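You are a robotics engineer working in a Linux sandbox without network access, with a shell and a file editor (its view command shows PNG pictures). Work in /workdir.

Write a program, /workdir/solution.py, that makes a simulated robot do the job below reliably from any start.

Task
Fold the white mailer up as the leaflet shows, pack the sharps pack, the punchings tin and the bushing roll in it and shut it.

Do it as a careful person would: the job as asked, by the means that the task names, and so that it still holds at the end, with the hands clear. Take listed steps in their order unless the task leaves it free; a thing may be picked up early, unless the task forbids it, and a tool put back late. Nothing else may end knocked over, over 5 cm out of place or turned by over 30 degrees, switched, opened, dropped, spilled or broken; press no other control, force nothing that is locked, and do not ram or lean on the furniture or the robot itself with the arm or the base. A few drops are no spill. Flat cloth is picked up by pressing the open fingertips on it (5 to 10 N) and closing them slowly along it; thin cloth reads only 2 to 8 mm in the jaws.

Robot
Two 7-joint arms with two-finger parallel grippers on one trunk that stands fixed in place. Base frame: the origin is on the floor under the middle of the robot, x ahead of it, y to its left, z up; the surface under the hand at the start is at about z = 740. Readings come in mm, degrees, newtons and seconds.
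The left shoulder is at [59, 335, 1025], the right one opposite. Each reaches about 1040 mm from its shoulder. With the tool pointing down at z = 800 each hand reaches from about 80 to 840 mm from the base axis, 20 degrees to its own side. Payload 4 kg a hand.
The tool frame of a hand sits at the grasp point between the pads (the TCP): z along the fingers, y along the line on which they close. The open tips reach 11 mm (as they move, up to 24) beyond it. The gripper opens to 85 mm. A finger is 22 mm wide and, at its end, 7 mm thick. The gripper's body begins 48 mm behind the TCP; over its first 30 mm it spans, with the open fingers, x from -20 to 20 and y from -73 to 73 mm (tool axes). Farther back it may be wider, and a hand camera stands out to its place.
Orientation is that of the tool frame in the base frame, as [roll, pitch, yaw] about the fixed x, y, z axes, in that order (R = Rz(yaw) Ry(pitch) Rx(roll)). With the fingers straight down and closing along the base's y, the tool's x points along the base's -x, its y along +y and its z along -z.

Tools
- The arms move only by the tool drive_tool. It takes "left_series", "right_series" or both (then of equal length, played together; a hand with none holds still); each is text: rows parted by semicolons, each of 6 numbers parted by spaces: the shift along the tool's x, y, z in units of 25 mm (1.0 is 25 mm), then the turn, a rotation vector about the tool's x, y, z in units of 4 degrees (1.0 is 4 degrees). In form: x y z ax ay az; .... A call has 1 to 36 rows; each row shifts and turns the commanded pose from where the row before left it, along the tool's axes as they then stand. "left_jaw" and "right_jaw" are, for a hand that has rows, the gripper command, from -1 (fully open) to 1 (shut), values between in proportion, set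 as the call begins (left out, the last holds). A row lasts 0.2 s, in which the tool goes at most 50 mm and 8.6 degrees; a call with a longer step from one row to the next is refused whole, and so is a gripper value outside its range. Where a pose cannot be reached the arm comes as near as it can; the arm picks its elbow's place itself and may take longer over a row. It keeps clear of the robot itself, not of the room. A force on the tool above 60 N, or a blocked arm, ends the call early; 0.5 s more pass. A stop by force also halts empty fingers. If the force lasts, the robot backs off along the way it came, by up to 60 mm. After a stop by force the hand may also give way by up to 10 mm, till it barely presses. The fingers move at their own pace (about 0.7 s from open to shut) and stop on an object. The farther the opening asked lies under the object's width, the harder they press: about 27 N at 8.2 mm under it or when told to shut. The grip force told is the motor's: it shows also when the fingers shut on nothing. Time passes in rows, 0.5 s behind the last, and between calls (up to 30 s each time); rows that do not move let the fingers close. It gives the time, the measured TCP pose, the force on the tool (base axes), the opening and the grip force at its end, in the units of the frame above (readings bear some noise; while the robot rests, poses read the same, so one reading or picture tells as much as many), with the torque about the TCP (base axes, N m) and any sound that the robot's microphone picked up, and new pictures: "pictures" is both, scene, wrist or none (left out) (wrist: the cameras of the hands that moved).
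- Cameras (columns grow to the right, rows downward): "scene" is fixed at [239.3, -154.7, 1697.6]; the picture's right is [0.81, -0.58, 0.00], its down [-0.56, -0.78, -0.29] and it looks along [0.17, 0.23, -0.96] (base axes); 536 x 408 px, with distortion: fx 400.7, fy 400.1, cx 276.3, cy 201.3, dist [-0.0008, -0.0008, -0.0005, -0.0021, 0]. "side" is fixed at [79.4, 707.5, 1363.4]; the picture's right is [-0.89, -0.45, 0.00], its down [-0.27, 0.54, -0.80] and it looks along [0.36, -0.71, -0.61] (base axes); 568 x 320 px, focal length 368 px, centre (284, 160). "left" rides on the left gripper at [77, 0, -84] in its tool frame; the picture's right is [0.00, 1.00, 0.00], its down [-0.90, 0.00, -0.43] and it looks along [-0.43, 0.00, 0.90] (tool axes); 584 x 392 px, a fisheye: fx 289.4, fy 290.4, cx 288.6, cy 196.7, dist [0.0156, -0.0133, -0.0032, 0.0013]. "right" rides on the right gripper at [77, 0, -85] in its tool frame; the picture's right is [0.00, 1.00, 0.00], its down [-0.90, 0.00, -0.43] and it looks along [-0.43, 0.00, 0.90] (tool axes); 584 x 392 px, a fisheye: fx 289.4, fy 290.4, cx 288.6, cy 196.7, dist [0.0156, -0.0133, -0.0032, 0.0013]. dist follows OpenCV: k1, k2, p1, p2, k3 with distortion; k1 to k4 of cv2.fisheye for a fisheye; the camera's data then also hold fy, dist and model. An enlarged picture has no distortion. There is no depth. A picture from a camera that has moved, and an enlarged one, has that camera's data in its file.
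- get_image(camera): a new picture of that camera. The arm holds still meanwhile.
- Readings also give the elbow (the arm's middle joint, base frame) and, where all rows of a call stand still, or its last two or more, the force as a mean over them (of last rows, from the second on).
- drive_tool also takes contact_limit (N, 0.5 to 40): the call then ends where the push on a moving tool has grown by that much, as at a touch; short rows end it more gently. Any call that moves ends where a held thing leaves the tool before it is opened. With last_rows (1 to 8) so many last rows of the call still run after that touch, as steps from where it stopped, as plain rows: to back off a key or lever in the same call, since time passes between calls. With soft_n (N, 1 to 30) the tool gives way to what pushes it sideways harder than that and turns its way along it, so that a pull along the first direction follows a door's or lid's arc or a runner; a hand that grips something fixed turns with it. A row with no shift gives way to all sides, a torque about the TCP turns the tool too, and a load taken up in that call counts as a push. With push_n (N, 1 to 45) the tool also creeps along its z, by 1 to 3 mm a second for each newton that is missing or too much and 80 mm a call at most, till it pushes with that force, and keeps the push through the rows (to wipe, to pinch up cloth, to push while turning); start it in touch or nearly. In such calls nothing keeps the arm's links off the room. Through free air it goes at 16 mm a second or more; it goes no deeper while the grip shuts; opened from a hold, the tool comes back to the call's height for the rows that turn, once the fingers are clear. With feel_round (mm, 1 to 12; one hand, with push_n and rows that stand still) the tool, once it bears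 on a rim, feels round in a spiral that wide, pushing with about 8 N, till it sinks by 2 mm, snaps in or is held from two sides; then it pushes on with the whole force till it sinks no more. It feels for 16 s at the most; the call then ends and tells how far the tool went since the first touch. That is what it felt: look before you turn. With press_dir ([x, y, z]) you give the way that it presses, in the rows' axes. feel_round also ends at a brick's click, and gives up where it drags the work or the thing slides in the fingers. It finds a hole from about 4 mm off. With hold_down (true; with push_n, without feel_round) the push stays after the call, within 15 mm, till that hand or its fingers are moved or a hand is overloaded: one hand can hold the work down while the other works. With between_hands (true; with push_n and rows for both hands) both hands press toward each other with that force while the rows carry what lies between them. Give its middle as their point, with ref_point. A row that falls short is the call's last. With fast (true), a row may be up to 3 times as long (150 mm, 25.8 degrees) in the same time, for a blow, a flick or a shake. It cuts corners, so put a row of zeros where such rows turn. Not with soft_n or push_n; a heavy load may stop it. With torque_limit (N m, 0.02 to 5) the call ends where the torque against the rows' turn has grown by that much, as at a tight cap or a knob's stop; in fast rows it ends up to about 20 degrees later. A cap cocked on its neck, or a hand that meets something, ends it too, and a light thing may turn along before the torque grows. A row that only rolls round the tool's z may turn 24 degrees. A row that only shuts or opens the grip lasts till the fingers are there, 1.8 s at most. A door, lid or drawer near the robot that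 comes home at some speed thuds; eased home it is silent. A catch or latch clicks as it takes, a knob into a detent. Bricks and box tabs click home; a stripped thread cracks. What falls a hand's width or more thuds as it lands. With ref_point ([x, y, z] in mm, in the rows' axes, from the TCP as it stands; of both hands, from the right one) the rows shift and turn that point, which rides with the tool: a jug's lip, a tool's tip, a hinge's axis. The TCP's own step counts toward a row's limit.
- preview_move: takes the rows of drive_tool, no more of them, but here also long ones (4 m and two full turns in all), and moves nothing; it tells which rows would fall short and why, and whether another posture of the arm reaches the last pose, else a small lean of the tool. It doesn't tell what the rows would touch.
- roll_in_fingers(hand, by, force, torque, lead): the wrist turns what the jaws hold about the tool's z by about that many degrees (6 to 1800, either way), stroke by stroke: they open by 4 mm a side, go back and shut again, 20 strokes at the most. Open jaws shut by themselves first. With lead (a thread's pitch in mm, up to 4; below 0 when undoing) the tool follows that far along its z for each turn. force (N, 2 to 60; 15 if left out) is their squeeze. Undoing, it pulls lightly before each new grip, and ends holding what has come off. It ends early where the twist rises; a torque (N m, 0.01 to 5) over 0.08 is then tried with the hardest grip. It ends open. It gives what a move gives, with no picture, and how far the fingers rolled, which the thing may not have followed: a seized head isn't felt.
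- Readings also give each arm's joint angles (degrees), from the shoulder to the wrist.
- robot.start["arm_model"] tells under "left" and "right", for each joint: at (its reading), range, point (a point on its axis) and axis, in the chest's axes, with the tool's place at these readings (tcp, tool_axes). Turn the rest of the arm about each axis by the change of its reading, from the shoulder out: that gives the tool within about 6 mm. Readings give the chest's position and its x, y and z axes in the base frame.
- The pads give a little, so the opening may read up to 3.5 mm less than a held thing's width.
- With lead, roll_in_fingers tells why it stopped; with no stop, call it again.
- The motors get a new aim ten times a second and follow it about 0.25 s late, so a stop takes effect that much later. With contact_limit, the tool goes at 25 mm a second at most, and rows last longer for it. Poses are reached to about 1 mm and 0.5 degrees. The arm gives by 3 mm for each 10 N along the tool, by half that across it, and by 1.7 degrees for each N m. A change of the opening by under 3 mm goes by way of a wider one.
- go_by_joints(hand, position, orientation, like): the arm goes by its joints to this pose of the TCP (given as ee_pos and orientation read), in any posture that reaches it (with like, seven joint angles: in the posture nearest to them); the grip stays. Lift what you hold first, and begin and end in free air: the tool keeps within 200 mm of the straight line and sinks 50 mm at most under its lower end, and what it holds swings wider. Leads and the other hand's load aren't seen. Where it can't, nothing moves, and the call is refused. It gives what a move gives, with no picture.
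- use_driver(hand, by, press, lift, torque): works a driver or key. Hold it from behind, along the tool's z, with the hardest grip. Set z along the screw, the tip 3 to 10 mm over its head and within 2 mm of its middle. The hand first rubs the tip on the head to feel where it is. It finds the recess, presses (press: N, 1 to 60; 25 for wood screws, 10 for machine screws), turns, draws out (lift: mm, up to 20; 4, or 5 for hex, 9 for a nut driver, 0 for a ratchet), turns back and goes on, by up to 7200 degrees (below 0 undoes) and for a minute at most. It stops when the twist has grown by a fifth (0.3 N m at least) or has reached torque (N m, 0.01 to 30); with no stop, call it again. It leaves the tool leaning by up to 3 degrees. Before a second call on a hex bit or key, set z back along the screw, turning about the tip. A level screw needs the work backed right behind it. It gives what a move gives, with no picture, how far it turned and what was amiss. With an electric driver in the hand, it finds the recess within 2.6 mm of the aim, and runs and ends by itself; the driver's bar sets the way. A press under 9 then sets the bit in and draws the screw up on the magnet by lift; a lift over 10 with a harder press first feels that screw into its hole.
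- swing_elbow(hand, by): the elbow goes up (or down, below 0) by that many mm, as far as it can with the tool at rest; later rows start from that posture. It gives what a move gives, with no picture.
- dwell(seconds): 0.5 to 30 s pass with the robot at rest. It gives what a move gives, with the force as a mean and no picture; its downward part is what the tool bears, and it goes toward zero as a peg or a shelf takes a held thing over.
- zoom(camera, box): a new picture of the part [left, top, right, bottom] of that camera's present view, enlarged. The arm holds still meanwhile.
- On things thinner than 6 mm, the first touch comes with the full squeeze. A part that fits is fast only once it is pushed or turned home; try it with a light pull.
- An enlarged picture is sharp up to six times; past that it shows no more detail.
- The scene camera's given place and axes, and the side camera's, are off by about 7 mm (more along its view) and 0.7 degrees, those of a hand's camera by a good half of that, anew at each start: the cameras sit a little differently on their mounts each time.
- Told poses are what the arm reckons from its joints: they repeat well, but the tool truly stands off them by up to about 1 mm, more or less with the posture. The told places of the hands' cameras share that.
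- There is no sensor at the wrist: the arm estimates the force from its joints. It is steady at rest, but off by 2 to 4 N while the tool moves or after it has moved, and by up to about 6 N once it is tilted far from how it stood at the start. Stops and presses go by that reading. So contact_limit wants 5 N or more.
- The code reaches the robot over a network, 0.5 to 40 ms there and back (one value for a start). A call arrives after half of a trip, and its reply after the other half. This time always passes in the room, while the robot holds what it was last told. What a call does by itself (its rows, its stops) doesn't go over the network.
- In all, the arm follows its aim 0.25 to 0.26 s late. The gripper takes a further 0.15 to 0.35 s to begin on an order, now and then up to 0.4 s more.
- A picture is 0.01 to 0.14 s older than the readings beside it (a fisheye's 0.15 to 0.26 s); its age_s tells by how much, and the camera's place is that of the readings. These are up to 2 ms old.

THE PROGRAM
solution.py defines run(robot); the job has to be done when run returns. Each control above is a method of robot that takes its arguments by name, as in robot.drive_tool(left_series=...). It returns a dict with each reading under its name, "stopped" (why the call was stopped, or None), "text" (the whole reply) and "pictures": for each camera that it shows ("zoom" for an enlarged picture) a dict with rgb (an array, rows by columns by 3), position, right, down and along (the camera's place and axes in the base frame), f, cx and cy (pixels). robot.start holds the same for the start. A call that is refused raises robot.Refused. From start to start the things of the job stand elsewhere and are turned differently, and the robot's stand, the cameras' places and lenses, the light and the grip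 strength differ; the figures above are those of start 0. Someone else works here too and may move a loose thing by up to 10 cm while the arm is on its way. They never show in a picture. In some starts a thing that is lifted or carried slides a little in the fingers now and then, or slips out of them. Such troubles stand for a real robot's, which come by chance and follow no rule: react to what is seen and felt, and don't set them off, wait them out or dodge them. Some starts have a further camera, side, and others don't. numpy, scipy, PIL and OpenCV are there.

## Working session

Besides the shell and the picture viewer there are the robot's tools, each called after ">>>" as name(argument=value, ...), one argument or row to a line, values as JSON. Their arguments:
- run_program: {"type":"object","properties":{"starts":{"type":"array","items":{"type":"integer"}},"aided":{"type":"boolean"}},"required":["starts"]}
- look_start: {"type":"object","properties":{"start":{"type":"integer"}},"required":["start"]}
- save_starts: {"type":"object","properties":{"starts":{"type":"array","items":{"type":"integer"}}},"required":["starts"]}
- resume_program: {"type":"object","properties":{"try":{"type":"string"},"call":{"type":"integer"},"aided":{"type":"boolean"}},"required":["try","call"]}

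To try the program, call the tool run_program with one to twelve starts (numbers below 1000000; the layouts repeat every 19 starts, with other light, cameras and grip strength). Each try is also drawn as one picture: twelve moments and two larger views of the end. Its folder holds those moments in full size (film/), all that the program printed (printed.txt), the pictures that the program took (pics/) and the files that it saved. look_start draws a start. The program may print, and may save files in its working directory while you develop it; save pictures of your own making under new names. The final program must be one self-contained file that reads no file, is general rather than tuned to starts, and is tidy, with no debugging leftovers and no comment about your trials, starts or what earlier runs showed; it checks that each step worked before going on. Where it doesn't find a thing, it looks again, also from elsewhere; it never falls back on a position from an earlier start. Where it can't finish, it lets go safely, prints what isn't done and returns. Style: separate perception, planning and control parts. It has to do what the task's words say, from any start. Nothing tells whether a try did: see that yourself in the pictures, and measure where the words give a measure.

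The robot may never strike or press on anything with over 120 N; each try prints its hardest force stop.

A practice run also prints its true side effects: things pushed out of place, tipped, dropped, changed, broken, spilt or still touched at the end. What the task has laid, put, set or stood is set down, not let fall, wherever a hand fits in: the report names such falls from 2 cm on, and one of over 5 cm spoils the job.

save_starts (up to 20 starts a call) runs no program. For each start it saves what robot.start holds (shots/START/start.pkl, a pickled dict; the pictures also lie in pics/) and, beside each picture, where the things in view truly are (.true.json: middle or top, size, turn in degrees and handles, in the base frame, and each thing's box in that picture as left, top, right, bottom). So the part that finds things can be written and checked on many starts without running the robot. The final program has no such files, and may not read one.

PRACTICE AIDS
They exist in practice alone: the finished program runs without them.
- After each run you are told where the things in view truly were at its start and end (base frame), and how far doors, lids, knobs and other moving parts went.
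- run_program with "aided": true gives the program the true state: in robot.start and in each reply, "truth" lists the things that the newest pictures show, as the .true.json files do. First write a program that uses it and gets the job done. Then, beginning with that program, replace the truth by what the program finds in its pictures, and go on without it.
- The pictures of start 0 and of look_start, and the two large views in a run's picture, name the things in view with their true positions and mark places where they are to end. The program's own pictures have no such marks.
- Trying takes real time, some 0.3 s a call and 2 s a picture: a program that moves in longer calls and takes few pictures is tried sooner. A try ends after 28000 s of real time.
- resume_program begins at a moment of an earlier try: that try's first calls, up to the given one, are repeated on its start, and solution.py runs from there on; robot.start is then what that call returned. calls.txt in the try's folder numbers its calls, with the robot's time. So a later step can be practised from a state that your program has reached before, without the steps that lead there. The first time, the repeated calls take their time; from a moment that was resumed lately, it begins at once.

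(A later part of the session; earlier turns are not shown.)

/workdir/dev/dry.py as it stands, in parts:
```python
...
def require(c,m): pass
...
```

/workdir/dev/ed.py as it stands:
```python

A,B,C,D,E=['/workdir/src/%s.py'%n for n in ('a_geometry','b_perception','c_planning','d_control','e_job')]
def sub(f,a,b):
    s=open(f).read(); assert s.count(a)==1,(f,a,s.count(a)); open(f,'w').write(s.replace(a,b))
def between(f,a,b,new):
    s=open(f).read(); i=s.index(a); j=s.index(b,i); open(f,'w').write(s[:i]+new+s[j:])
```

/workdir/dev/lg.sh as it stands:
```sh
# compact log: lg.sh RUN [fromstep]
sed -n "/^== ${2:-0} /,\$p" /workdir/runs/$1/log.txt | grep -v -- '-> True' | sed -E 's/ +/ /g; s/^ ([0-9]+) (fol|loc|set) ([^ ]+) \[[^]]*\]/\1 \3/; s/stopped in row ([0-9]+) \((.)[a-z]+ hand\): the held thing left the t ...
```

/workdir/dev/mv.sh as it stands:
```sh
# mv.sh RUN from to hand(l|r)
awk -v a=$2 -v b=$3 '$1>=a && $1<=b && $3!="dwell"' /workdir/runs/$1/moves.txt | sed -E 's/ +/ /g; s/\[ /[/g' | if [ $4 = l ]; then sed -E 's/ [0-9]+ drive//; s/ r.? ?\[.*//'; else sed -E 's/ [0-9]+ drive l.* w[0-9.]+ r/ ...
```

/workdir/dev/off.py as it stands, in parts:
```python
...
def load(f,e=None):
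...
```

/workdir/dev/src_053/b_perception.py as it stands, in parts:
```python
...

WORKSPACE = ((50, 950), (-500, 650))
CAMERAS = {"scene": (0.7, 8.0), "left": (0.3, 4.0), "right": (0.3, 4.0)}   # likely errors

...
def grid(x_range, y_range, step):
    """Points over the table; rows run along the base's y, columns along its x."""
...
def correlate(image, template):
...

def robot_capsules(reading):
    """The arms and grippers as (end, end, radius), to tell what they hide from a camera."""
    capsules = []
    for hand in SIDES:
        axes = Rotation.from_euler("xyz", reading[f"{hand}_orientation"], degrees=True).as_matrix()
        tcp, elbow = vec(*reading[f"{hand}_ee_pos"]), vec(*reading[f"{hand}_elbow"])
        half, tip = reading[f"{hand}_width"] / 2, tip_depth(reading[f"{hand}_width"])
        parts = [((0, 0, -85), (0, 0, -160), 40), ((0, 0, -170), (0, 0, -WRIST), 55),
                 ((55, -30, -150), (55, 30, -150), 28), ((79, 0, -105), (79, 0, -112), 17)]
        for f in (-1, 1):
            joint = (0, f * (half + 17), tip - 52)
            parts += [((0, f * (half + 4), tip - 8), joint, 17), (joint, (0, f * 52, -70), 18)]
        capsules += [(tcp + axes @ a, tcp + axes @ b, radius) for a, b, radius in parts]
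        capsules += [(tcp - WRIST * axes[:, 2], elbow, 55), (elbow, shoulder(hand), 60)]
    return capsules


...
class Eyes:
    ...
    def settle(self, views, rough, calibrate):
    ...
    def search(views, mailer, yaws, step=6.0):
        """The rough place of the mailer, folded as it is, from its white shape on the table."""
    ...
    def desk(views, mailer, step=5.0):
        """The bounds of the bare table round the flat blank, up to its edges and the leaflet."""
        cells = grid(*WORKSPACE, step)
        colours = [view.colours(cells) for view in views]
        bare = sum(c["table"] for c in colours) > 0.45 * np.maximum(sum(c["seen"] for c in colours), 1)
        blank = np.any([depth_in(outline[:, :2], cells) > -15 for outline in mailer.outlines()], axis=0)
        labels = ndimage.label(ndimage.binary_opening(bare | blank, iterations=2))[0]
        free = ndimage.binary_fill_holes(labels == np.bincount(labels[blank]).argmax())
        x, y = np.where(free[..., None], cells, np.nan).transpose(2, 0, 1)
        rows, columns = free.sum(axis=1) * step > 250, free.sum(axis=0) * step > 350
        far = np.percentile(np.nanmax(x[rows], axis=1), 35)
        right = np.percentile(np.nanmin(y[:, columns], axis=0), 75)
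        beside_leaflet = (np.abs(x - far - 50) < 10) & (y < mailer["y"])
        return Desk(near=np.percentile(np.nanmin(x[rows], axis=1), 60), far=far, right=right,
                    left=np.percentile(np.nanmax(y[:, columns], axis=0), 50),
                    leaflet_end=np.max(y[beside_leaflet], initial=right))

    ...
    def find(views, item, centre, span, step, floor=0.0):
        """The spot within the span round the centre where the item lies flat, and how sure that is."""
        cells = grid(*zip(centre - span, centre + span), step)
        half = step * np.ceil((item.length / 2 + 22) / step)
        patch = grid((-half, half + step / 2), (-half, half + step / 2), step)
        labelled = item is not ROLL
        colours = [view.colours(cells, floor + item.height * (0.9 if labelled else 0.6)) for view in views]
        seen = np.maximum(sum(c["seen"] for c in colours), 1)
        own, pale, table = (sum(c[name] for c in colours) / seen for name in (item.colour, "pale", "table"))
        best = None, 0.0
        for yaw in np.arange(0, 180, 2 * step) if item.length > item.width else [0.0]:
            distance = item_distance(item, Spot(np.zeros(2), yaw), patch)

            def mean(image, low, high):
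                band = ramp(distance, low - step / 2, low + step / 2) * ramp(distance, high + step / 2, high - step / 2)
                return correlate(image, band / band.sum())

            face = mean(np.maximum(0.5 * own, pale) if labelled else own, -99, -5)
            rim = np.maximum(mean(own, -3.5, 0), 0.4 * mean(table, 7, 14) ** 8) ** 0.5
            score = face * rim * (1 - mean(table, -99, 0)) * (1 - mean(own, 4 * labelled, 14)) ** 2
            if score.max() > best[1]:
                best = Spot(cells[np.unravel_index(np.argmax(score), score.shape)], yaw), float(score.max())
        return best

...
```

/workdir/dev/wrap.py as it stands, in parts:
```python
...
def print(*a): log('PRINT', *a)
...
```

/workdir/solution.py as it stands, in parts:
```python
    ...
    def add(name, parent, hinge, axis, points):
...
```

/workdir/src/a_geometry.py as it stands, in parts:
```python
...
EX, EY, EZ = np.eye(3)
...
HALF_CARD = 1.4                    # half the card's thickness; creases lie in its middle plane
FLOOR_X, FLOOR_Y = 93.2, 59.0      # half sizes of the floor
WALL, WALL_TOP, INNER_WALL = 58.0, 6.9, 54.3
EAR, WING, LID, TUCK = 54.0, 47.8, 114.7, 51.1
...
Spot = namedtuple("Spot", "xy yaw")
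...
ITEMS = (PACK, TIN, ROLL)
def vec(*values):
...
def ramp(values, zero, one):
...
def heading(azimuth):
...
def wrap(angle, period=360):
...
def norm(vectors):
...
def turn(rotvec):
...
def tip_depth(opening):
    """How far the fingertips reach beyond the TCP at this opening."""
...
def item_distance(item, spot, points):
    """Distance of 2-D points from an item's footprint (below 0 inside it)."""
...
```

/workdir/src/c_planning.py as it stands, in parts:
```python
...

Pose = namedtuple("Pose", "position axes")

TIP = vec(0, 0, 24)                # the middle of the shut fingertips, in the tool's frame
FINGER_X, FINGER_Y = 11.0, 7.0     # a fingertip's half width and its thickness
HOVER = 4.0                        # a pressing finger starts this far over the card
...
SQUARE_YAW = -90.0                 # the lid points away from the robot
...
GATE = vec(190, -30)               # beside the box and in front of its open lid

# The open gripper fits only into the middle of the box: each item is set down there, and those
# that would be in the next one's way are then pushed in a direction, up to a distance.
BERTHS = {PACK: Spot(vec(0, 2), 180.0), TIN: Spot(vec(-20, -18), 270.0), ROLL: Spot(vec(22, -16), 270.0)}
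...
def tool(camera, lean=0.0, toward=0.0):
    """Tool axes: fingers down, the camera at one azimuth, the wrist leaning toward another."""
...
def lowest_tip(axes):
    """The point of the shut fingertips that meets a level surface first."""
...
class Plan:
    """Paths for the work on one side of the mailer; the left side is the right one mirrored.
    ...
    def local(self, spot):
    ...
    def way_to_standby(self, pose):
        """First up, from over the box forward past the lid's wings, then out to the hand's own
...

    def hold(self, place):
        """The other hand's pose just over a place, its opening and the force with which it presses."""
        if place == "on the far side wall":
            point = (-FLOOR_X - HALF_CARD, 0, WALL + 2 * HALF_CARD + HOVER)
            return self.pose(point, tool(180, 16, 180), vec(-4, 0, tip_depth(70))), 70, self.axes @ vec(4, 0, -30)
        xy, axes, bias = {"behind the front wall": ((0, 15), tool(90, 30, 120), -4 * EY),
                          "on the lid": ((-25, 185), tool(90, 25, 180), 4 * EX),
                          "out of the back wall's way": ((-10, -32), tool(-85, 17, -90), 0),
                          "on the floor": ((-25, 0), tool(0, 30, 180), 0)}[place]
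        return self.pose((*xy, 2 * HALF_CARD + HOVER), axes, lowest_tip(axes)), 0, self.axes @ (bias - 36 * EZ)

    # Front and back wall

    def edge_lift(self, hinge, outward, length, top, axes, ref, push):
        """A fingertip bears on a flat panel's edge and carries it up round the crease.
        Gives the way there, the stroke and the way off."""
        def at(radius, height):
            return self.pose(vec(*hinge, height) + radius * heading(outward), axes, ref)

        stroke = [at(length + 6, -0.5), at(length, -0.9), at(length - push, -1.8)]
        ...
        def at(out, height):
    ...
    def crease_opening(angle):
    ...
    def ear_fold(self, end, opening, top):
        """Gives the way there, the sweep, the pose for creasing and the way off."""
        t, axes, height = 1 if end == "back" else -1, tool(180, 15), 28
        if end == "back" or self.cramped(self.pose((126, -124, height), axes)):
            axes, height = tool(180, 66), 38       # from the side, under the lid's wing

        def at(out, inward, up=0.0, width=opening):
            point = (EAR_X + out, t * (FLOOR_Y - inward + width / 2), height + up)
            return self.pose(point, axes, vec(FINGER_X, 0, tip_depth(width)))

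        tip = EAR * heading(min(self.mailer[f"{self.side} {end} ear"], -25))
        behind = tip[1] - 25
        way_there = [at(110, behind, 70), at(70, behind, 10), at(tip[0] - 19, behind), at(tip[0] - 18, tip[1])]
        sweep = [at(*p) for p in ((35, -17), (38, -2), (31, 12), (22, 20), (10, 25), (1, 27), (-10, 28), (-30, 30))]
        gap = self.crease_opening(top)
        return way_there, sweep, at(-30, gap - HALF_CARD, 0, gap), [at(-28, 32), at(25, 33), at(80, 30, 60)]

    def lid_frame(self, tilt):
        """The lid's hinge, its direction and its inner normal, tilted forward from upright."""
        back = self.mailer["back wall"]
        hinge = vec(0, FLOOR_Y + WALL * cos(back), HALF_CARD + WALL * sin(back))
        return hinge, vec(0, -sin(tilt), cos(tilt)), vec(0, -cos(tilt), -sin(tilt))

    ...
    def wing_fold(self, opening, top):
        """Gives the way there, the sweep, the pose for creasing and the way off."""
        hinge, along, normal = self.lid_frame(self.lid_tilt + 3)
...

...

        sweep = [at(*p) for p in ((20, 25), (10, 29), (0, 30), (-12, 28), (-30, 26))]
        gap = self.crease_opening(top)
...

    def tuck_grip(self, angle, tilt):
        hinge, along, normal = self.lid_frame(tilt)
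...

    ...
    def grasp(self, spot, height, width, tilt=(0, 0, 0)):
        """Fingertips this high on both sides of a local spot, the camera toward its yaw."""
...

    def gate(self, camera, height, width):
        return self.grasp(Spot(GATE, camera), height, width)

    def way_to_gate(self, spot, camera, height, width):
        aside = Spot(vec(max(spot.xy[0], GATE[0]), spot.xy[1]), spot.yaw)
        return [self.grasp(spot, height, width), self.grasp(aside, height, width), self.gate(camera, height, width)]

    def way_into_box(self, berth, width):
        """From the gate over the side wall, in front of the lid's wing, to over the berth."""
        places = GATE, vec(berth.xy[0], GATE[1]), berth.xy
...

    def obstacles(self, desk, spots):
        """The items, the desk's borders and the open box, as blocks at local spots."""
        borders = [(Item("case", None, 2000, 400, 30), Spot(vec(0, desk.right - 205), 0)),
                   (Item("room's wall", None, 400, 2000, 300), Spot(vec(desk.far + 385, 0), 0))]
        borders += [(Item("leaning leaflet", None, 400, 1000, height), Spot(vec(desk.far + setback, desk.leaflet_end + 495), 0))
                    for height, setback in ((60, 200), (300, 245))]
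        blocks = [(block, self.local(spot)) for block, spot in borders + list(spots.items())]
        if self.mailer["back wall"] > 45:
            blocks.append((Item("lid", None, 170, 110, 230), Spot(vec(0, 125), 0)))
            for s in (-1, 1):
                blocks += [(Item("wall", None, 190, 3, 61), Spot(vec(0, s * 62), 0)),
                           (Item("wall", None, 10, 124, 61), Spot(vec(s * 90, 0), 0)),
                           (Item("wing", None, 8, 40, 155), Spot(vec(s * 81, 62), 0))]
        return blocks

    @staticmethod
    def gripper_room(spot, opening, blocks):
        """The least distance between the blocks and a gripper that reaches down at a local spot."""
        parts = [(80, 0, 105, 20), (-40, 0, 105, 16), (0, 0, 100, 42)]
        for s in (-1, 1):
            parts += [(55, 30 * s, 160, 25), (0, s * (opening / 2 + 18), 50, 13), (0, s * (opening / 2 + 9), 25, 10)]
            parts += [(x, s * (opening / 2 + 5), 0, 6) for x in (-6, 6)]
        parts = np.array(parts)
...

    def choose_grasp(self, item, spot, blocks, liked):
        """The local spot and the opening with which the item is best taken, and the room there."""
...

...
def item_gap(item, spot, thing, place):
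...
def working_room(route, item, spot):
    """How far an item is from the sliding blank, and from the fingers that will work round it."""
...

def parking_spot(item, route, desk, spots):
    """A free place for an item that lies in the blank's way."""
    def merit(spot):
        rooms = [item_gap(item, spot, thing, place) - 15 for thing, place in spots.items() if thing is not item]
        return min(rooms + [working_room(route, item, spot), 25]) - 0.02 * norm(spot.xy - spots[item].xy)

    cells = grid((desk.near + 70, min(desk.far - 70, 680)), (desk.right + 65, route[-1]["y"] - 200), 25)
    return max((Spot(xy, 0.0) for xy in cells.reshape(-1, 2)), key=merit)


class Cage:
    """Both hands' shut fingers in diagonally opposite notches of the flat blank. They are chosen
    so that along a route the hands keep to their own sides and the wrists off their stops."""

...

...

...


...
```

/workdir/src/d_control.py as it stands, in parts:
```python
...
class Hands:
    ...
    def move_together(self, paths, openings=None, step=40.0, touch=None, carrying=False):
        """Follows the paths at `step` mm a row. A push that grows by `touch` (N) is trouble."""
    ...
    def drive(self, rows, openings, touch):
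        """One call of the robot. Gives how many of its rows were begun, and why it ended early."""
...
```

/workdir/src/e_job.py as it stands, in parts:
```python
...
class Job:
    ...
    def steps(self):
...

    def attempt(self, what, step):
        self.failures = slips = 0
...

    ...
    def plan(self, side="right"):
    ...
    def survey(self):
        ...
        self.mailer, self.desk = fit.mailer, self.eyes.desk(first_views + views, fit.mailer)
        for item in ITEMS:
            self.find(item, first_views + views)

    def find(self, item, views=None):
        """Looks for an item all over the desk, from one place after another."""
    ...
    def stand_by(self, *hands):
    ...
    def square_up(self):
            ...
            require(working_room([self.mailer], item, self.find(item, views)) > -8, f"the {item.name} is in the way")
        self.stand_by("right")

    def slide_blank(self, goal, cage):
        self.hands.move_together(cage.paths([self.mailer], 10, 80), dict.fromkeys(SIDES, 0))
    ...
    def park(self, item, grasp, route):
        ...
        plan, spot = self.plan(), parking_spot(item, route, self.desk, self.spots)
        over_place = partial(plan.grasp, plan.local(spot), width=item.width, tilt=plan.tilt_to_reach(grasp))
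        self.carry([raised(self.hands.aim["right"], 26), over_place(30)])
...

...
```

```bash
cd /workdir; cp -r src dev/src_057; for f in $(grep -l "slipped out" runs/*/log.txt); do d=$(dirname $f); for n in $(grep -B1 "slipped out" $f | grep -oE '^ +[0-9]+'); do echo $d $(grep -A1 -E "^ +$n " $f | grep -oE 'row [0-9]+|pack the [a-z]+|lay the' | tr '\n' ' ') $(sh dev/mv.sh $(basename $d) $((n-1)) $n r | tr '\n' ' '); done; done; ls runs | wc -l; sh dev/lg.sh 057_start1 13 | sed '/^== 14/,$d'
```

```text
runs/040_start15 row 8 pack the bushing 476 runs [372.5 -81.5 3.3] F[1.5 0.6 -1.3] w42.8 477 runs [192.6 -30.1 37.7] F[1. 1.8 0. ] w0.0
runs/040_start15 row 5 pack the bushing 503 runs [303.3 -60.5 2.1] F[0.3 0.3 -1. ] w43.1 504 runs [189. -30.1 37.8] F[1.6 -0. -0.8] w0.0
runs/057_start1 row 7 pack the sharps 371 runs [282.4 292.9 4.3] F[-0.6 0.7 0. ] w38.0 372 runs [246.5 173.2 29.1] F[-0.3 0. -0.3] w0.0
98
== 13 pack the sharps pack
359 0.72/314 e [-0.7 -0.6 -0.1] Lt=88(93) Li=91(86)
 363 find_on_desk sharps pack (([715., -100.]), 150) score 0.58 e [-7. 3.] 0
 366 find_near sharps pack (([721., -102.]), 150) score 0.81 e [-1. 1.] 0
 369 find_near sharps pack (([721., -102.]), 150) score 0.79 e [-1. 1.] 0
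 372 !! held r7
PRINT Could not pack the sharps pack: it slipped out of the fingers
377 0.68/297 e [-0.9 -0.9 -0.1] Lt=88(93) Li=91(86)
 381 find_on_desk sharps pack (([717.5, -97.5]), 150) score 0.58 e [-7.5 4.5] 0
 384 find_near sharps pack (([723.5, -101.5]), 150) score 0.82 e [-1.5 0.5] 0
 387 find_near sharps pack (([723.5, -101.5]), 150) score 0.79 e [-1.5 0.5] 0
394 0.71/248 e [-1. -0.8 -0.2] Lt=88(93) Li=91(86)
403 0.69/303 e [-0.9 -0.7 -0.1] Lt=88(93) Li=91(86)
 407 find_near sharps pack (([429.1, 175.3]), 90) score 0.68 e [0.1 -0.7] 0
411 0.75/351 e [-0.4 0.4 -0.1] tuck=44(48) Lt=88(93) Li=91(86)
421 0.78/235 e [-0.2 1.2 -0.3] Lt=88(93) Li=91(86)
 425 find_near sharps pack (([428.8, 175.2]), 90) score 0.58 e [-0.2 -0.8] 0
 430 !! held l3
436 0.65/288 e [-1. -0.2 -0.1] Lt=88(93) Li=91(86)
 440 find_near sharps pack (([459. , 174.8]), 90) score 0.68 e [0. -0.2] 0
```

```bash
cd /workdir && cat > dev/moved.py <<'E'
import glob,pickle,sys,numpy as np,os
for d in sorted(sum([glob.glob(f'runs/{p}*') for p in sys.argv[1:]],[])):
    last={}
    for f in sorted(glob.glob(d+'/p0*.pkl')):
        z=pickle.load(open(f,'rb')); n=int(os.path.basename(f)[1:5])
        for k in ('sharps pack','punchings tin','bushing roll','white mailer'):
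            if k in z['fresh']:
                c=np.array(z['truth'][k]['centre'][:2])
                if k in last and np.linalg.norm(c-last[k][0])>12:
                    m=np.array(z['truth']['white mailer']['centre'][:2])
                    if (k=='white mailer' and z['step']!='lay the blank square') or np.linalg.norm(c-m)>70: print(d[5:],k,last[k][1],n,z['step'][:18],last[k][0],c,'m',m)
                last[k]=c,n
E
python dev/moved.py 04 052 053 057
```

```text
040_start15 sharps pack 403 410 pack the sharps pa [ 689. -244.] [383. -66.] m [409. 131.]
040_start15 punchings tin 441 448 pack the punchings [ 387. -170.] [389. -62.] m [412. 131.]
040_start15 bushing roll 474 486 pack the bushing r [ 341. -241.] [ 359. -174.] m [412. 131.]
040_start4 punchings tin 16 27 lay the blank squa [576.  47.] [271. -74.] m [319. 162.]
040_start4 punchings tin 147 157 fold in the right  [271. -74.] [271. -43.] m [375. 156.]
040_start4 sharps pack 397 404 pack the sharps pa [500. -91.] [351. -34.] m [376. 156.]
040_start4 punchings tin 430 437 pack the punchings [271. -43.] [351. -35.] m [376. 156.]
040_start4 bushing roll 463 470 pack the bushing r [611. -81.] [348. -35.] m [376. 156.]
040_start9 sharps pack 16 26 lay the blank squa [455. -66.] [ 515. -101.] m [474. 165.]
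040_start9 punchings tin 29 40 lay the blank squa [327. -44.] [639. -51.] m [474. 165.]
040_start9 sharps pack 416 423 pack the sharps pa [ 515. -101.] [383. -14.] m [408. 176.]
040_start9 punchings tin 449 456 pack the punchings [639. -51.] [384. -14.] m [408. 176.]
040_start9 bushing roll 482 489 pack the bushing r [ 355. -129.] [382. -14.] m [409. 176.]
041_start4 sharps pack 451 458 pack the sharps pa [500. -91.] [350. -39.] m [376. 153.]
041_start4 punchings tin 484 491 pack the punchings [271. -43.] [351. -39.] m [376. 153.]
041_start4 bushing roll 517 524 pack the bushing r [611. -81.] [348. -39.] m [376. 153.]
041_start4 white mailer 545 555 shut the lid [376. 153.] [391.  61.] m [391.  61.]
041_start4 white mailer 569 579 shut the lid [391.  61.] [410.  10.] m [410.  10.]
044_start0 sharps pack 356 363 pack the sharps pa [ 571. -112.] [373. -17.] m [400. 177.]
044_start0 punchings tin 394 401 pack the punchings [428. -92.] [373. -14.] m [400. 178.]
044_start0 bushing roll 432 439 pack the bushing r [ 351. -126.] [371. -13.] m [400. 178.]
044_start12 sharps pack 361 368 pack the sharps pa [ 478. -191.] [346. -91.] m [380. 100.]
044_start12 white mailer 368 380 pack the sharps pa [380. 100.] [409.  99.] m [409.  99.]
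044_start15 sharps pack 362 369 pack the sharps pa [ 689. -244.] [384. -88.] m [409. 106.]
044_start15 punchings tin 400 407 pack the punchings [ 387. -170.] [387. -85.] m [410. 107.]
044_start15 bushing roll 433 440 pack the bushing r [ 341. -241.] [384. -86.] m [410. 107.]
044_start2 sharps pack 16 27 lay the blank squa [ 375. -113.] [ 374. -150.] m [439. 148.]
044_start2 sharps pack 364 367 pack the sharps pa [ 374. -150.] [404. -67.] m [410. 155.]
044_start2 sharps pack 378 385 pack the sharps pa [404. -67.] [383. -37.] m [410. 155.]
044_start2 punchings tin 416 423 pack the punchings [ 589. -165.] [384. -36.] m [410. 155.]
044_start2 bushing roll 454 461 pack the bushing r [ 505. -149.] [381. -36.] m [410. 155.]
044_start5 sharps pack 361 368 pack the sharps pa [ 691. -172.] [403. -90.] m [424. 104.]
044_start5 punchings tin 399 406 pack the punchings [ 474. -176.] [405. -89.] m [425. 104.]
044_start5 bushing roll 432 439 pack the bushing r [ 379. -196.] [401. -89.] m [425. 104.]
044_start6 sharps pack 351 358 pack the sharps pa [ 455. -265.] [ 389. -132.] m [423.  58.]
044_start6 punchings tin 389 396 pack the punchings [ 337. -214.] [ 391. -131.] m [423.  58.]
044_start6 bushing roll 422 429 pack the bushing r [ 562. -224.] [ 389. -131.] m [423.  58.]
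044_start6 white mailer 452 467 shut the lid [423.  58.] [412.  50.] m [412.  50.]
045_start1 bushing roll 16 27 lay the blank squa [598. -12.] [596. -50.] m [436. 151.]
045_start1 sharps pack 368 375 pack the sharps pa [ 722. -103.] [397. -16.] m [424. 177.]
045_start1 punchings tin 437 444 pack the punchings [ 446. -136.] [399. -15.] m [425. 177.]
045_start1 bushing roll 503 510 pack the bushing r [596. -50.] [396. -15.] m [425. 176.]
045_start12 sharps pack 354 361 pack the sharps pa [ 478. -191.] [345. -85.] m [380. 107.]
045_start12 punchings tin 416 419 pack the punchings [ 273. -175.] [ 345. -242.] m [381. 104.]
045_start12 punchings tin 435 442 pack the punchings [ 345. -242.] [346. -86.] m [381. 104.]
045_start12 bushing roll 501 508 pack the bushing r [ 564. -161.] [343. -87.] m [381. 103.]
045_start12 white mailer 533 547 shut the lid [381. 103.] [411.  72.] m [411.  72.]
045_start3 sharps pack 344 351 pack the sharps pa [562. -73.] [348. -32.] m [379. 160.]
045_start3 punchings tin 412 415 pack the punchings [ 422. -135.] [ 467. -184.] m [379. 159.]
045_start3 punchings tin 426 433 pack the punchings [ 467. -184.] [349. -30.] m [379. 159.]
045_start3 bushing roll 504 511 pack the bushing r [ 316. -161.] [347. -31.] m [379. 159.]
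045_start6 sharps pack 349 352 pack the sharps pa [ 455. -265.] [ 514. -211.] m [424.  51.]
045_start7 sharps pack 348 351 pack the sharps pa [586. -89.] [537. -43.] m [402. 156.]
045_start7 sharps pack 362 369 pack the sharps pa [537. -43.] [370. -35.] m [402. 156.]
045_start7 punchings tin 431 438 pack the punchings [ 427. -193.] [373. -33.] m [402. 156.]
045_start7 bushing roll 544 551 pack the bushing r [ 313. -104.] [370. -34.] m [403. 155.]
045_start7 white mailer 611 618 shut the lid [405. 154.] [429. 144.] m [429. 144.]
045_start7 white mailer 652 659 shut the lid [426. 142.] [488. 140.] m [488. 140.]
045_start8 sharps pack 357 364 pack the sharps pa [ 584. -197.] [376. -84.] m [402. 105.]
045_start8 punchings tin 428 435 pack the punchings [ 461. -174.] [376. -87.] m [402. 104.]
045_start8 bushing roll 493 500 pack the bushing r [ 331. -191.] [375. -88.] m [402. 103.]
052_start10 sharps pack 348 355 pack the sharps pa [ 668. -240.] [395. -91.] m [425. 100.]
052_start10 punchings tin 419 426 pack the punchings [ 369. -191.] [396. -91.] m [425. 100.]
052_start10 bushing roll 485 492 pack the bushing r [ 652. -148.] [394. -90.] m [425.  99.]
052_start11 sharps pack 349 356 pack the sharps pa [ 559. -151.] [378. -82.] m [404. 110.]
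052_start11 punchings tin 420 427 pack the punchings [ 357. -168.] [379. -83.] m [404. 109.]
052_start11 bushing roll 486 493 pack the bushing r [ 642. -177.] [376. -82.] m [404. 108.]
052_start13 punchings tin 16 27 lay the blank squa [594.   7.] [ 539. -125.] m [357. 107.]
052_start14 sharps pack 356 363 pack the sharps pa [ 436. -118.] [351. -35.] m [377. 156.]
052_start14 punchings tin 418 421 pack the punchings [ 542. -180.] [511. -96.] m [377. 156.]
052_start14 punchings tin 432 439 pack the punchings [511. -96.] [351. -36.] m [377. 156.]
052_start14 bushing roll 497 504 pack the bushing r [ 306. -160.] [349. -37.] m [377. 155.]
052_start16 sharps pack 358 365 pack the sharps pa [ 529. -246.] [ 385. -143.] m [423.  46.]
052_start16 punchings tin 429 436 pack the punchings [ 417. -279.] [ 387. -143.] m [423.  45.]
052_start16 bushing roll 495 502 pack the bushing r [ 653. -235.] [ 384. -144.] m [423.  45.]
052_start17 bushing roll 16 27 lay the blank squa [350. -57.] [ 370. -129.] m [482. 139.]
052_start17 sharps pack 364 371 pack the sharps pa [ 680. -163.] [406. -37.] m [428. 158.]
052_start17 punchings tin 435 442 pack the punchings [ 467. -131.] [409. -35.] m [428. 158.]
052_start17 bushing roll 505 512 pack the bushing r [ 370. -129.] [405. -35.] m [428. 157.]
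052_start6 sharps pack 362 369 pack the sharps pa [ 455. -265.] [ 393. -134.] m [424.  56.]
052_start6 punchings tin 432 439 pack the punchings [ 337. -214.] [ 394. -133.] m [425.  55.]
052_start6 bushing roll 498 505 pack the bushing r [ 562. -224.] [ 392. -134.] m [425.  55.]
052_start9 sharps pack 16 26 lay the blank squa [455. -66.] [ 513. -100.] m [474. 165.]
052_start9 punchings tin 29 47 lay the blank squa [327. -44.] [639. -51.] m [474. 165.]
052_start9 sharps pack 407 414 pack the sharps pa [ 513. -100.] [384. -17.] m [408. 174.]
052_start9 punchings tin 473 480 pack the punchings [639. -51.] [385. -19.] m [408. 173.]
052_start9 bushing roll 539 546 pack the bushing r [ 355. -129.] [383. -18.] m [408. 173.]
053_start1 bushing roll 16 27 lay the blank squa [598. -12.] [595. -50.] m [436. 151.]
053_start1 sharps pack 384 387 pack the sharps pa [ 722. -103.] [718. -29.] m [428. 176.]
053_start1 sharps pack 410 417 pack the sharps pa [718. -29.] [399. -15.] m [428. 176.]
053_start1 punchings tin 480 487 pack the punchings [ 446. -136.] [400. -16.] m [428. 176.]
053_start1 bushing roll 545 552 pack the bushing r [595. -50.] [397. -16.] m [428. 175.]
053_start13 punchings tin 16 27 lay the blank squa [594.   7.] [ 541. -125.] m [357. 107.]
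053_start15 sharps pack 370 377 pack the sharps pa [ 689. -244.] [385. -82.] m [409. 108.]
053_start15 punchings tin 441 448 pack the punchings [ 387. -170.] [388. -85.] m [409. 107.]
053_start15 bushing roll 507 514 pack the bushing r [ 341. -241.] [386. -86.] m [409. 106.]
053_start18 sharps pack 346 353 pack the sharps pa [ 633. -184.] [352. -75.] m [380. 117.]
053_start18 punchings tin 412 419 pack the punchings [ 358. -193.] [353. -74.] m [380. 116.]
053_start18 bushing roll 481 488 pack the bushing r [ 458. -164.] [351. -75.] m [380. 116.]
053_start2 sharps pack 16 27 lay the blank squa [ 375. -113.] [ 371. -150.] m [439. 148.]
053_start2 sharps pack 373 380 pack the sharps pa [ 371. -150.] [383. -41.] m [408. 153.]
053_start2 punchings tin 444 451 pack the punchings [ 589. -165.] [385. -39.] m [409. 152.]
053_start2 bushing roll 515 522 pack the bushing r [ 505. -149.] [382. -39.] m [409. 151.]
053_start4 punchings tin 16 27 lay the blank squa [576.  47.] [268. -76.] m [319. 162.]
053_start4 sharps pack 375 382 pack the sharps pa [500. -91.] [354. -38.] m [374. 155.]
053_start4 punchings tin 446 453 pack the punchings [268. -76.] [354. -38.] m [374. 155.]
053_start4 bushing roll 511 518 pack the bushing r [611. -81.] [352. -38.] m [374. 154.]
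053_start5 sharps pack 378 385 pack the sharps pa [ 691. -172.] [393. -88.] m [422. 105.]
053_start5 punchings tin 448 455 pack the punchings [ 474. -176.] [394. -86.] m [423. 105.]
053_start5 bushing roll 512 519 pack the bushing r [ 379. -196.] [393. -88.] m [423. 104.]
053_start9 sharps pack 16 26 lay the blank squa [455. -66.] [ 507. -100.] m [474. 165.]
053_start9 punchings tin 29 40 lay the blank squa [327. -44.] [631. -51.] m [474. 165.]
053_start9 sharps pack 384 391 pack the sharps pa [ 507. -100.] [389. -19.] m [411. 173.]
053_start9 punchings tin 449 456 pack the punchings [631. -51.] [389. -19.] m [411. 173.]
053_start9 bushing roll 514 521 pack the bushing r [ 355. -129.] [388. -19.] m [412. 173.]
057_start0 sharps pack 364 371 pack the sharps pa [ 571. -112.] [368. -18.] m [398. 175.]
057_start0 punchings tin 435 442 pack the punchings [428. -92.] [369. -16.] m [398. 174.]
057_start0 bushing roll 506 513 pack the bushing r [ 351. -126.] [367. -17.] m [398. 173.]
057_start1 bushing roll 16 27 lay the blank squa [598. -12.] [594. -50.] m [436. 151.]
057_start1 sharps pack 387 394 pack the sharps pa [ 725. -102.] [399. -15.] m [425. 176.]
057_start1 punchings tin 458 465 pack the punchings [ 446. -136.] [399. -15.] m [425. 175.]
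057_start1 bushing roll 522 529 pack the bushing r [594. -50.] [396. -16.] m [425. 175.]
057_start13 punchings tin 16 27 lay the blank squa [594.   7.] [ 542. -125.] m [357. 107.]
057_start13 sharps pack 369 376 pack the sharps pa [ 684. -154.] [374. -88.] m [399. 103.]
057_start13 punchings tin 435 442 pack the punchings [ 542. -125.] [376. -89.] m [399. 102.]
057_start13 bushing roll 505 512 pack the bushing r [ 368. -157.] [374. -89.] m [400. 101.]
057_start14 sharps pack 363 370 pack the sharps pa [ 436. -118.] [353. -36.] m [377. 154.]
057_start14 punchings tin 428 435 pack the punchings [ 542. -180.] [353. -38.] m [377. 154.]
057_start14 bushing roll 493 500 pack the bushing r [ 306. -160.] [351. -39.] m [378. 153.]
057_start4 punchings tin 16 27 lay the blank squa [576.  47.] [267. -74.] m [319. 162.]
057_start4 sharps pack 376 383 pack the sharps pa [500. -91.] [350. -38.] m [376. 155.]
057_start4 punchings tin 442 449 pack the punchings [267. -74.] [351. -37.] m [376. 155.]
057_start4 bushing roll 508 515 pack the bushing r [611. -81.] [348. -37.] m [376. 154.]
057_start5 sharps pack 375 382 pack the sharps pa [ 691. -172.] [398. -87.] m [421. 107.]
057_start5 punchings tin 446 453 pack the punchings [ 474. -176.] [398. -87.] m [421. 106.]
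057_start5 bushing roll 512 519 pack the bushing r [ 379. -196.] [397. -87.] m [421. 105.]
057_start7 sharps pack 355 362 pack the sharps pa [586. -89.] [372. -37.] m [401. 154.]
057_start7 punchings tin 426 433 pack the punchings [ 427. -193.] [373. -37.] m [403. 153.]
057_start7 bushing roll 492 499 pack the bushing r [ 313. -104.] [371. -38.] m [402. 152.]
```

```bash
cd /workdir && python dev/build.py final && awk 'length>110 {n++} length>100 {m++} END {print m, n}' solution.py; grep -nE '^.{111,}$' src/*.py | cut -c5-; python -m pyflakes solution.py 2>&1 | head; python - <<'E'
import re,ast
s=open('/workdir/solution.py').read(); t=ast.parse(s)
names=set()
for n in ast.walk(t):
    if isinstance(n,(ast.FunctionDef,ast.ClassDef)): names.add(n.name)
    if isinstance(n,ast.Name) and isinstance(n.ctx,ast.Store): names.add(n.id)
    if isinstance(n,ast.arg): names.add(n.arg)
print([n for n in names if len(re.findall(r'\b%s\b'%n,s))<2])
E
```

```text
87 20
b_perception.py:192:    brighter = np.where((edges.shaded & edges.crease)[:, None], 0.3 * np.abs(jump[..., 2]), 0.5 * jump[..., 2])
b_perception.py:291:        return self.settle(views, self.search(views, mailer, mailer["yaw"] + np.arange(-swing, swing, 4.0)), calibrate)
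b_perception.py:353:                band = ramp(distance, low - step / 2, low + step / 2) * ramp(distance, high + step / 2, high - step / 2)
c_planning.py:109:            return self.pose(point, tool(180, 16, 180), vec(-4, 0, tip_depth(70))), 70, self.axes @ vec(4, 0, -30)
c_planning.py:114:        return self.pose((*xy, 2 * HALF_CARD + HOVER), axes, lowest_tip(axes)), 0, self.axes @ (bias - 36 * EZ)
c_planning.py:185:        way_there = [at(110, behind, 70), at(70, behind, 10), at(tip[0] - 19, behind), at(tip[0] - 18, tip[1])]
c_planning.py:186:        sweep = [at(*p) for p in ((35, -17), (38, -2), (31, 12), (22, 20), (10, 25), (1, 27), (-10, 28), (-30, 30))]
c_planning.py:216:        return [at(70, 50), at(55, 25)], sweep, at(-30, gap - HALF_CARD, gap), [at(-28, 32), at(-10, 34), at(70, 34)]
c_planning.py:310:        return [self.grasp(spot, height, width), self.grasp(aside, height, width), self.gate(camera, height, width)]
c_planning.py:321:        borders += [(Item("leaning leaflet", None, 400, 1000, height), Spot(vec(desk.far + setback, desk.leaflet_end + 495), 0))
c_planning.py:337:            parts += [(55, 30 * s, 160, 25), (0, s * (opening / 2 + 18), 50, 13), (0, s * (opening / 2 + 9), 25, 10)]
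c_planning.py:382:        return [self.gate(270, 90, 0), at(-5, 90)], at(-5, 13), [at(travel, 13), at(travel - 6, 15), at(travel - 6, 90)]
c_planning.py:479:        rooms = [item_gap(item, spot, thing, place) - 15 for thing, place in spots.items() if thing is not item]
c_planning.py:505:        return Plan(state, "right").pose(point, tool(inward + camera, lean, inward), TIP + FINGER_X * heading(camera))
d_control.py:101:            done, stop = self.drive({hand: poses[:self.ROWS] for hand, poses in rows.items()}, openings, touch)
e_job.py:46:        steps += [(f"roll and lock the {side} side", partial(self.fold_side, side)) for side in ("left", "right")]
e_job.py:47:        steps += [(f"fold in the {side} lid wing", partial(self.fold_wing, side)) for side in ("right", "left")]
e_job.py:151:        self.hands.move_together({hand: Plan(square, hand).way_to_standby(self.hands.aim[hand]) for hand in hands})
e_job.py:183:        require(norm(self.mailer.origin - goal.origin) < 10 and abs(wrap(self.mailer["yaw"] - SQUARE_YAW)) < 5,
e_job.py:186:            require(working_room([self.mailer], item, self.find(item, views)) > -8, f"the {item.name} is in the way")
python3.13: No module named pyflakes
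['__missing__']
```

```bash
cd /workdir && python - <<'E'
exec(open('dev/ed.py').read())
import re
s=open(B).read(); s=re.sub(r'\btrial\b','guess',s); open(B,'w').write(s)
sub(B,'''    brighter = np.where((edges.shaded & edges.crease)[:, None], 0.3 * np.abs(jump[..., 2]), 0.5 * jump[..., 2])
    return (1 + 0.6 * edges.shaded[:, None]) * (brighter - jump[..., 0] - jump[..., 1]), line, step
''','''    redder, yellower, brighter = np.moveaxis(jump, -1, 0)
    either_way = (edges.shaded & edges.crease)[:, None]
    contrast = np.where(either_way, 0.3 * np.abs(brighter), 0.5 * brighter) - redder - yellower
    return (1 + 0.6 * edges.shaded[:, None]) * contrast, line, step
''')
sub(B,'''        return self.settle(views, self.search(views, mailer, mailer["yaw"] + np.arange(-swing, swing, 4.0)), calibrate)
''','''        rough = self.search(views, mailer, mailer["yaw"] + np.arange(-swing, swing, 4.0))
        return self.settle(views, rough, calibrate)
''')
sub(B,'''CAMERAS = {"scene": (0.7, 8.0), "left": (0.3, 4.0), "right": (0.3, 4.0)}   # likely errors''','''CAMERAS = {"scene": (0.7, 8.0), "left": (0.3, 4.0), "right": (0.3, 4.0)}   # mounting errors: turn, shift''')
sub(B,'''WORKSPACE = ((50, 950), (-500, 650))''','''WORKSPACE = ((50, 950), (-500, 650))                                       # ranges of the base's x and y''')
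between(B,'''
            def mean(image, low, high):''','''            face = mean(''','''            mean = partial(band_mean, distance, step)
''')
sub(B,'''def robot_capsules(''','''def band_mean(distance, step, image, low, high):
    """For each place of a shape, the image's mean over a band of distances from its outline."""
    band = ramp(distance - low, -step / 2, step / 2) * ramp(high - distance, -step / 2, step / 2)
    return correlate(image, band / band.sum())


def robot_capsules(''')
sub(B,'''        """The bounds of the bare table round the flat blank, up to its edges and the leaflet."""''','''        """The bounds of the bare table round the flat blank, up to its edges and the leaflet, or None."""''')
sub(B,'''        far = np.percentile(np.nanmax(x[rows]''','''        if not rows.any() or not columns.any():
            return None
        far = np.percentile(np.nanmax(x[rows]''')
sub(E,'''        for item in ITEMS:
            self.find(item, first_views + views)''','''        require(self.desk, "no free table is to be seen round the blank")
        for item in ITEMS:
            self.find(item, first_views + views)''')

# planning
sub(C,'''Pose = namedtuple("Pose", "position axes")
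''','''Pose = namedtuple("Pose", "position axes")
Hold = namedtuple("Hold", "pose opening push")
Block = namedtuple("Block", "length width height")
''')
between(C,'    def hold(self','    # Front and back wall','''    def hold(self, place):
        """The other hand's pose just over a place, its opening and the force with which it presses."""
        if place == "on the far side wall":
            point = (-FLOOR_X - HALF_CARD, 0, WALL + 2 * HALF_CARD + HOVER)
            pose = self.pose(point, tool(180, 16, 180), vec(-4, 0, tip_depth(70)))
            return Hold(pose, 70, self.axes @ vec(4, 0, -30))
        xy, axes, bias = {"behind the front wall": ((0, 15), tool(90, 30, 120), -4 * EY),
                          "on the lid": ((-25, 185), tool(90, 25, 180), 4 * EX),
                          "out of the back wall's way": ((-10, -32), tool(-85, 17, -90), 0),
                          "on the floor": ((-25, 0), tool(0, 30, 180), 0)}[place]
        pose = self.pose((*xy, 2 * HALF_CARD + HOVER), axes, lowest_tip(axes))
        return Hold(pose, 0, self.axes @ (bias - 36 * EZ))

''')
between(C,'        tip = EAR * heading(','    def lid_frame(','''        tip_out, tip_in, _ = EAR * heading(min(self.mailer[f"{self.side} {end} ear"], -25))
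        way_there = [at(110, tip_in - 25, 70), at(70, tip_in - 25, 10),
                     at(tip_out - 19, tip_in - 25), at(tip_out - 18, tip_in)]
        sweep = [at(35, -17), at(38, -2), at(31, 12), at(22, 20),
                 at(10, 25), at(1, 27), at(-10, 28), at(-30, 30)]
        gap = self.crease_opening(top)
        return way_there, sweep, at(-30, gap - HALF_CARD, 0, gap), [at(-28, 32), at(25, 33), at(80, 30, 60)]

''')
between(C,'        sweep = [at(*p) for p in ((20, 25)','    def tuck_grip(','''        way_there, way_off = [at(70, 50), at(55, 25)], [at(-28, 32), at(-10, 34), at(70, 34)]
        sweep = [at(20, 25), at(10, 29), at(0, 30), at(-12, 28), at(-30, 26)]
        gap = self.crease_opening(top)
        return way_there, sweep, at(-30, gap - HALF_CARD, gap), way_off

''')
between(C,'    def way_to_gate(','    def way_into_box(','''    def way_to_gate(self, spot, camera, height, width):
        """From over a local spot round the box to the gate, turning the camera on the way."""
        aside = Spot(vec(max(spot.xy[0], GATE[0]), spot.xy[1]), spot.yaw)
        return [self.grasp(place, height, width) for place in (spot, aside, Spot(GATE, camera))]

''')
sub(C,'''    def gate(self, camera, height, width):
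        return self.grasp(Spot(GATE, camera), height, width)

''','')
between(C,'    def obstacles(','    def choose_grasp(','''    def obstacles(self, desk, spots):
        """The items, what stands round the desk and the open box, as blocks at local spots."""
        case = Block(2000, 400, 30), Spot(vec(0, desk.right - 205), 0)
        backdrop = Block(400, 2000, 300), Spot(vec(desk.far + 385, 0), 0)
        leaflet = [(Block(400, 1000, height), Spot(vec(desk.far + setback, desk.leaflet_end + 495), 0))
                   for height, setback in ((60, 200), (300, 245))]
        blocks = [(block, self.local(spot)) for block, spot in (case, backdrop, *leaflet, *spots.items())]
        return blocks + (OPEN_BOX if self.mailer["back wall"] > 45 else [])

    @staticmethod
    def gripper_room(spot, opening, blocks):
        """The least distance between the blocks and a gripper that reaches down at a local spot.
        The gripper is a set of upright cylinders: x, y, the height of the foot and the radius."""
        half = opening / 2
        one_side = [(80, 0, 105, 20), (-40, 0, 105, 16), (0, 0, 100, 42), (55, 30, 160, 25),
                    (0, half + 18, 50, 13), (0, half + 9, 25, 10), (-6, half + 5, 0, 6), (6, half + 5, 0, 6)]
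        x, y, foot, radius = np.vstack([one_side, one_side * vec(1, -1, 1, 1)]).T
        xy = spot.xy + np.column_stack([x, y]) @ turn(spot.yaw * EZ)[:2, :2].T
        return min(np.min((item_distance(block, place, xy) - radius)[foot < block.height])
                   for block, place in blocks)

''')
sub(C,'''
# The open gripper fits''','''
# The box's four walls, its open lid and the lid's wings, at local spots.
OPEN_BOX = ([(Block(190, 3, 61), Spot(vec(0, y), 0)) for y in (-62, 62)]
            + [(Block(10, 124, 61), Spot(vec(x, 0), 0)) for x in (-90, 90)]
            + [(Block(170, 110, 230), Spot(vec(0, 125), 0))]
            + [(Block(8, 40, 155), Spot(vec(x, 62), 0)) for x in (-81, 81)])

# The open gripper fits''')
sub(C,'''        return [self.gate(270, 90, 0), at(-5, 90)], at(-5, 13), [at(travel, 13), at(travel - 6, 15), at(travel - 6, 90)]
''','''        way_there = [self.grasp(Spot(GATE, 270), 90, 0), at(-5, 90)]
        return way_there, at(-5, 13), [at(travel, 13), at(travel - 6, 15), at(travel - 6, 90)]
''')
between(C,'def parking_spot(','class Cage:','''def parking_spot(item, route, desk, spots):
    """A free place for an item, in easy reach and clear of the mailer on this route, or None."""
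    neighbours = [(thing, place) for thing, place in spots.items() if thing is not item]

    def merit(spot):
        rooms = [item_gap(item, spot, *neighbour) - 15 for neighbour in neighbours]
        return min(*rooms, working_room(route, item, spot), 25) - 0.02 * norm(spot.xy - spots[item].xy)

    cells = grid((desk.near + 70, min(desk.far - 70, 680)), (desk.right + 65, route[-1]["y"] - 200), 25)
    return max((Spot(xy, 0.0) for xy in cells.reshape(-1, 2)), key=merit, default=None)


''')
sub(E,'''        over_place = partial(plan.grasp, plan.local(spot)''','''        require(spot, f"there is no free place for the {item.name}")
        over_place = partial(plan.grasp, plan.local(spot)''')
sub(C,'''        return Plan(state, "right").pose(point, tool(inward + camera, lean, inward), TIP + FINGER_X * heading(camera))
''','''        axes = tool(inward + camera, lean, inward)
        return Plan(state, "right").pose(point, axes, TIP + FINGER_X * heading(camera))
''')
sub(D,'''            done, stop = self.drive({hand: poses[:self.ROWS] for hand, poses in rows.items()}, openings, touch)
''','''            batch = {hand: poses[:self.ROWS] for hand, poses in rows.items()}
            done, stop = self.drive(batch, openings, touch)
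''')
between(E,'''        steps += [(f"roll and lock''','''    def attempt(''','''        for side in ("left", "right"):
            steps.append((f"roll and lock the {side} side", partial(self.fold_side, side)))
        for side in ("right", "left"):
            steps.append((f"fold in the {side} lid wing", partial(self.fold_wing, side)))
        steps.append(("fold the tuck flap", self.fold_tuck_flap))
        for item in ITEMS:
            steps.append((f"pack the {item.name}", partial(self.pack, item)))
        return steps + [("shut the lid", self.shut_lid)]

''')
sub(E,'''        self.hands.move_together({hand: Plan(square, hand).way_to_standby(self.hands.aim[hand]) for hand in hands})
''','''        self.hands.move_together({hand: Plan(square, hand).way_to_standby(self.hands.aim[hand])
                                  for hand in hands})
''')
between(E,'''        require(norm(self.mailer.origin - goal.origin) < 10''','''        self.stand_by("right")

    def slide_blank''','''        offset, askew = norm(self.mailer.origin - goal.origin), wrap(self.mailer["yaw"] - SQUARE_YAW)
        require(offset < 10 and abs(askew) < 5, "it did not follow the fingers")
        for item in ITEMS:
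            spot = self.find(item, views)
            require(working_room([self.mailer], item, spot) > -8, f"the {item.name} is in the way")
''')
E
python dev/build.py final; grep -nE '^.{111,}$' src/*.py | cut -c5-; python dev/dry.py 9 2>&1 | grep -v '^{'; cat dev/t5.py
```

```text
9 lay the blank square 270 689
9 fold up the back wall 277 678
9 fold in the right back ear 277 496
9 roll and lock the left side 267 462
9 t 583.1999999999991 pics 150
exec(open('/workdir/dev/off.py').read()); sys.path.insert(0,'dev'); from col import truth
for s in range(19):
    st=pickle.load(open(f'shots/{s}/start.pkl','rb')); T=truth(s)
    class R:
        start=st
        def get_image(s,camera): return st
    e=Eyes(R()); V=e.look(st); f=e.locate(V,Mailer(x=500),180,CAMERAS); d=e.desk(V,f.mailer); t=true_state(T)
    print(s,'%.2f'%f.support,f.count,vec(*[f.mailer[k]-t[k] for k in ('x','y','yaw')]),vec(*d))
print([k for k in T if 'mailer' not in k])
```

>>> save_starts(
  starts=[1900,1901,1902,1903,1904,1905,1906,1907,1908,1909,1910,1911,1912,1913,1914,1915,1916,1917,1918,1919],
)

```text
shots/1900: start.pkl, pics/000_scene.true.json, pics/000_right.true.json, pics/000_left.true.json, pics/000_side.true.json
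shots/1901: start.pkl, pics/000_scene.true.json, pics/000_right.true.json, pics/000_left.true.json, pics/000_side.true.json
shots/1902: start.pkl, pics/000_scene.true.json, pics/000_right.true.json, pics/000_left.true.json, pics/000_side.true.json
shots/1903: start.pkl, pics/000_scene.true.json, pics/000_right.true.json, pics/000_left.true.json, pics/000_side.true.json
shots/1904: start.pkl, pics/000_scene.true.json, pics/000_right.true.json, pics/000_left.true.json, pics/000_side.true.json
shots/1905: start.pkl, pics/000_scene.true.json, pics/000_right.true.json, pics/000_left.true.json, pics/000_side.true.json
shots/1906: start.pkl, pics/000_scene.true.json, pics/000_right.true.json, pics/000_left.true.json, pics/000_side.true.json
shots/1907: start.pkl, pics/000_scene.true.json, pics/000_right.true.json, pics/000_left.true.json, pics/000_side.true.json
shots/1908: start.pkl, pics/000_scene.true.json, pics/000_right.true.json, pics/000_left.true.json, pics/000_side.true.json
shots/1909: start.pkl, pics/000_scene.true.json, pics/000_right.true.json, pics/000_left.true.json, pics/000_side.true.json
shots/1910: start.pkl, pics/000_scene.true.json, pics/000_right.true.json, pics/000_left.true.json, pics/000_side.true.json
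shots/1911: start.pkl, pics/000_scene.true.json, pics/000_right.true.json, pics/000_left.true.json, pics/000_side.true.json
shots/1912: start.pkl, pics/000_scene.true.json, pics/000_right.true.json, pics/000_left.true.json, pics/000_side.true.json
shots/1913: start.pkl, pics/000_scene.true.json, pics/000_right.true.json, pics/000_left.true.json, pics/000_side.true.json
shots/1914: start.pkl, pics/000_scene.true.json, pics/000_right.true.json, pics/000_left.true.json, pics/000_side.true.json
shots/1915: start.pkl, pics/000_scene.true.json, pics/000_right.true.json, pics/000_left.true.json, pics/000_side.true.json
shots/1916: start.pkl, pics/000_scene.true.json, pics/000_right.true.json, pics/000_left.true.json, pics/000_side.true.json
shots/1917: start.pkl, pics/000_scene.true.json, pics/000_right.true.json, pics/000_left.true.json, pics/000_side.true.json
shots/1918: start.pkl, pics/000_scene.true.json, pics/000_right.true.json, pics/000_left.true.json, pics/000_side.true.json
shots/1919: start.pkl, pics/000_scene.true.json, pics/000_right.true.json, pics/000_left.true.json, pics/000_side.true.json
```

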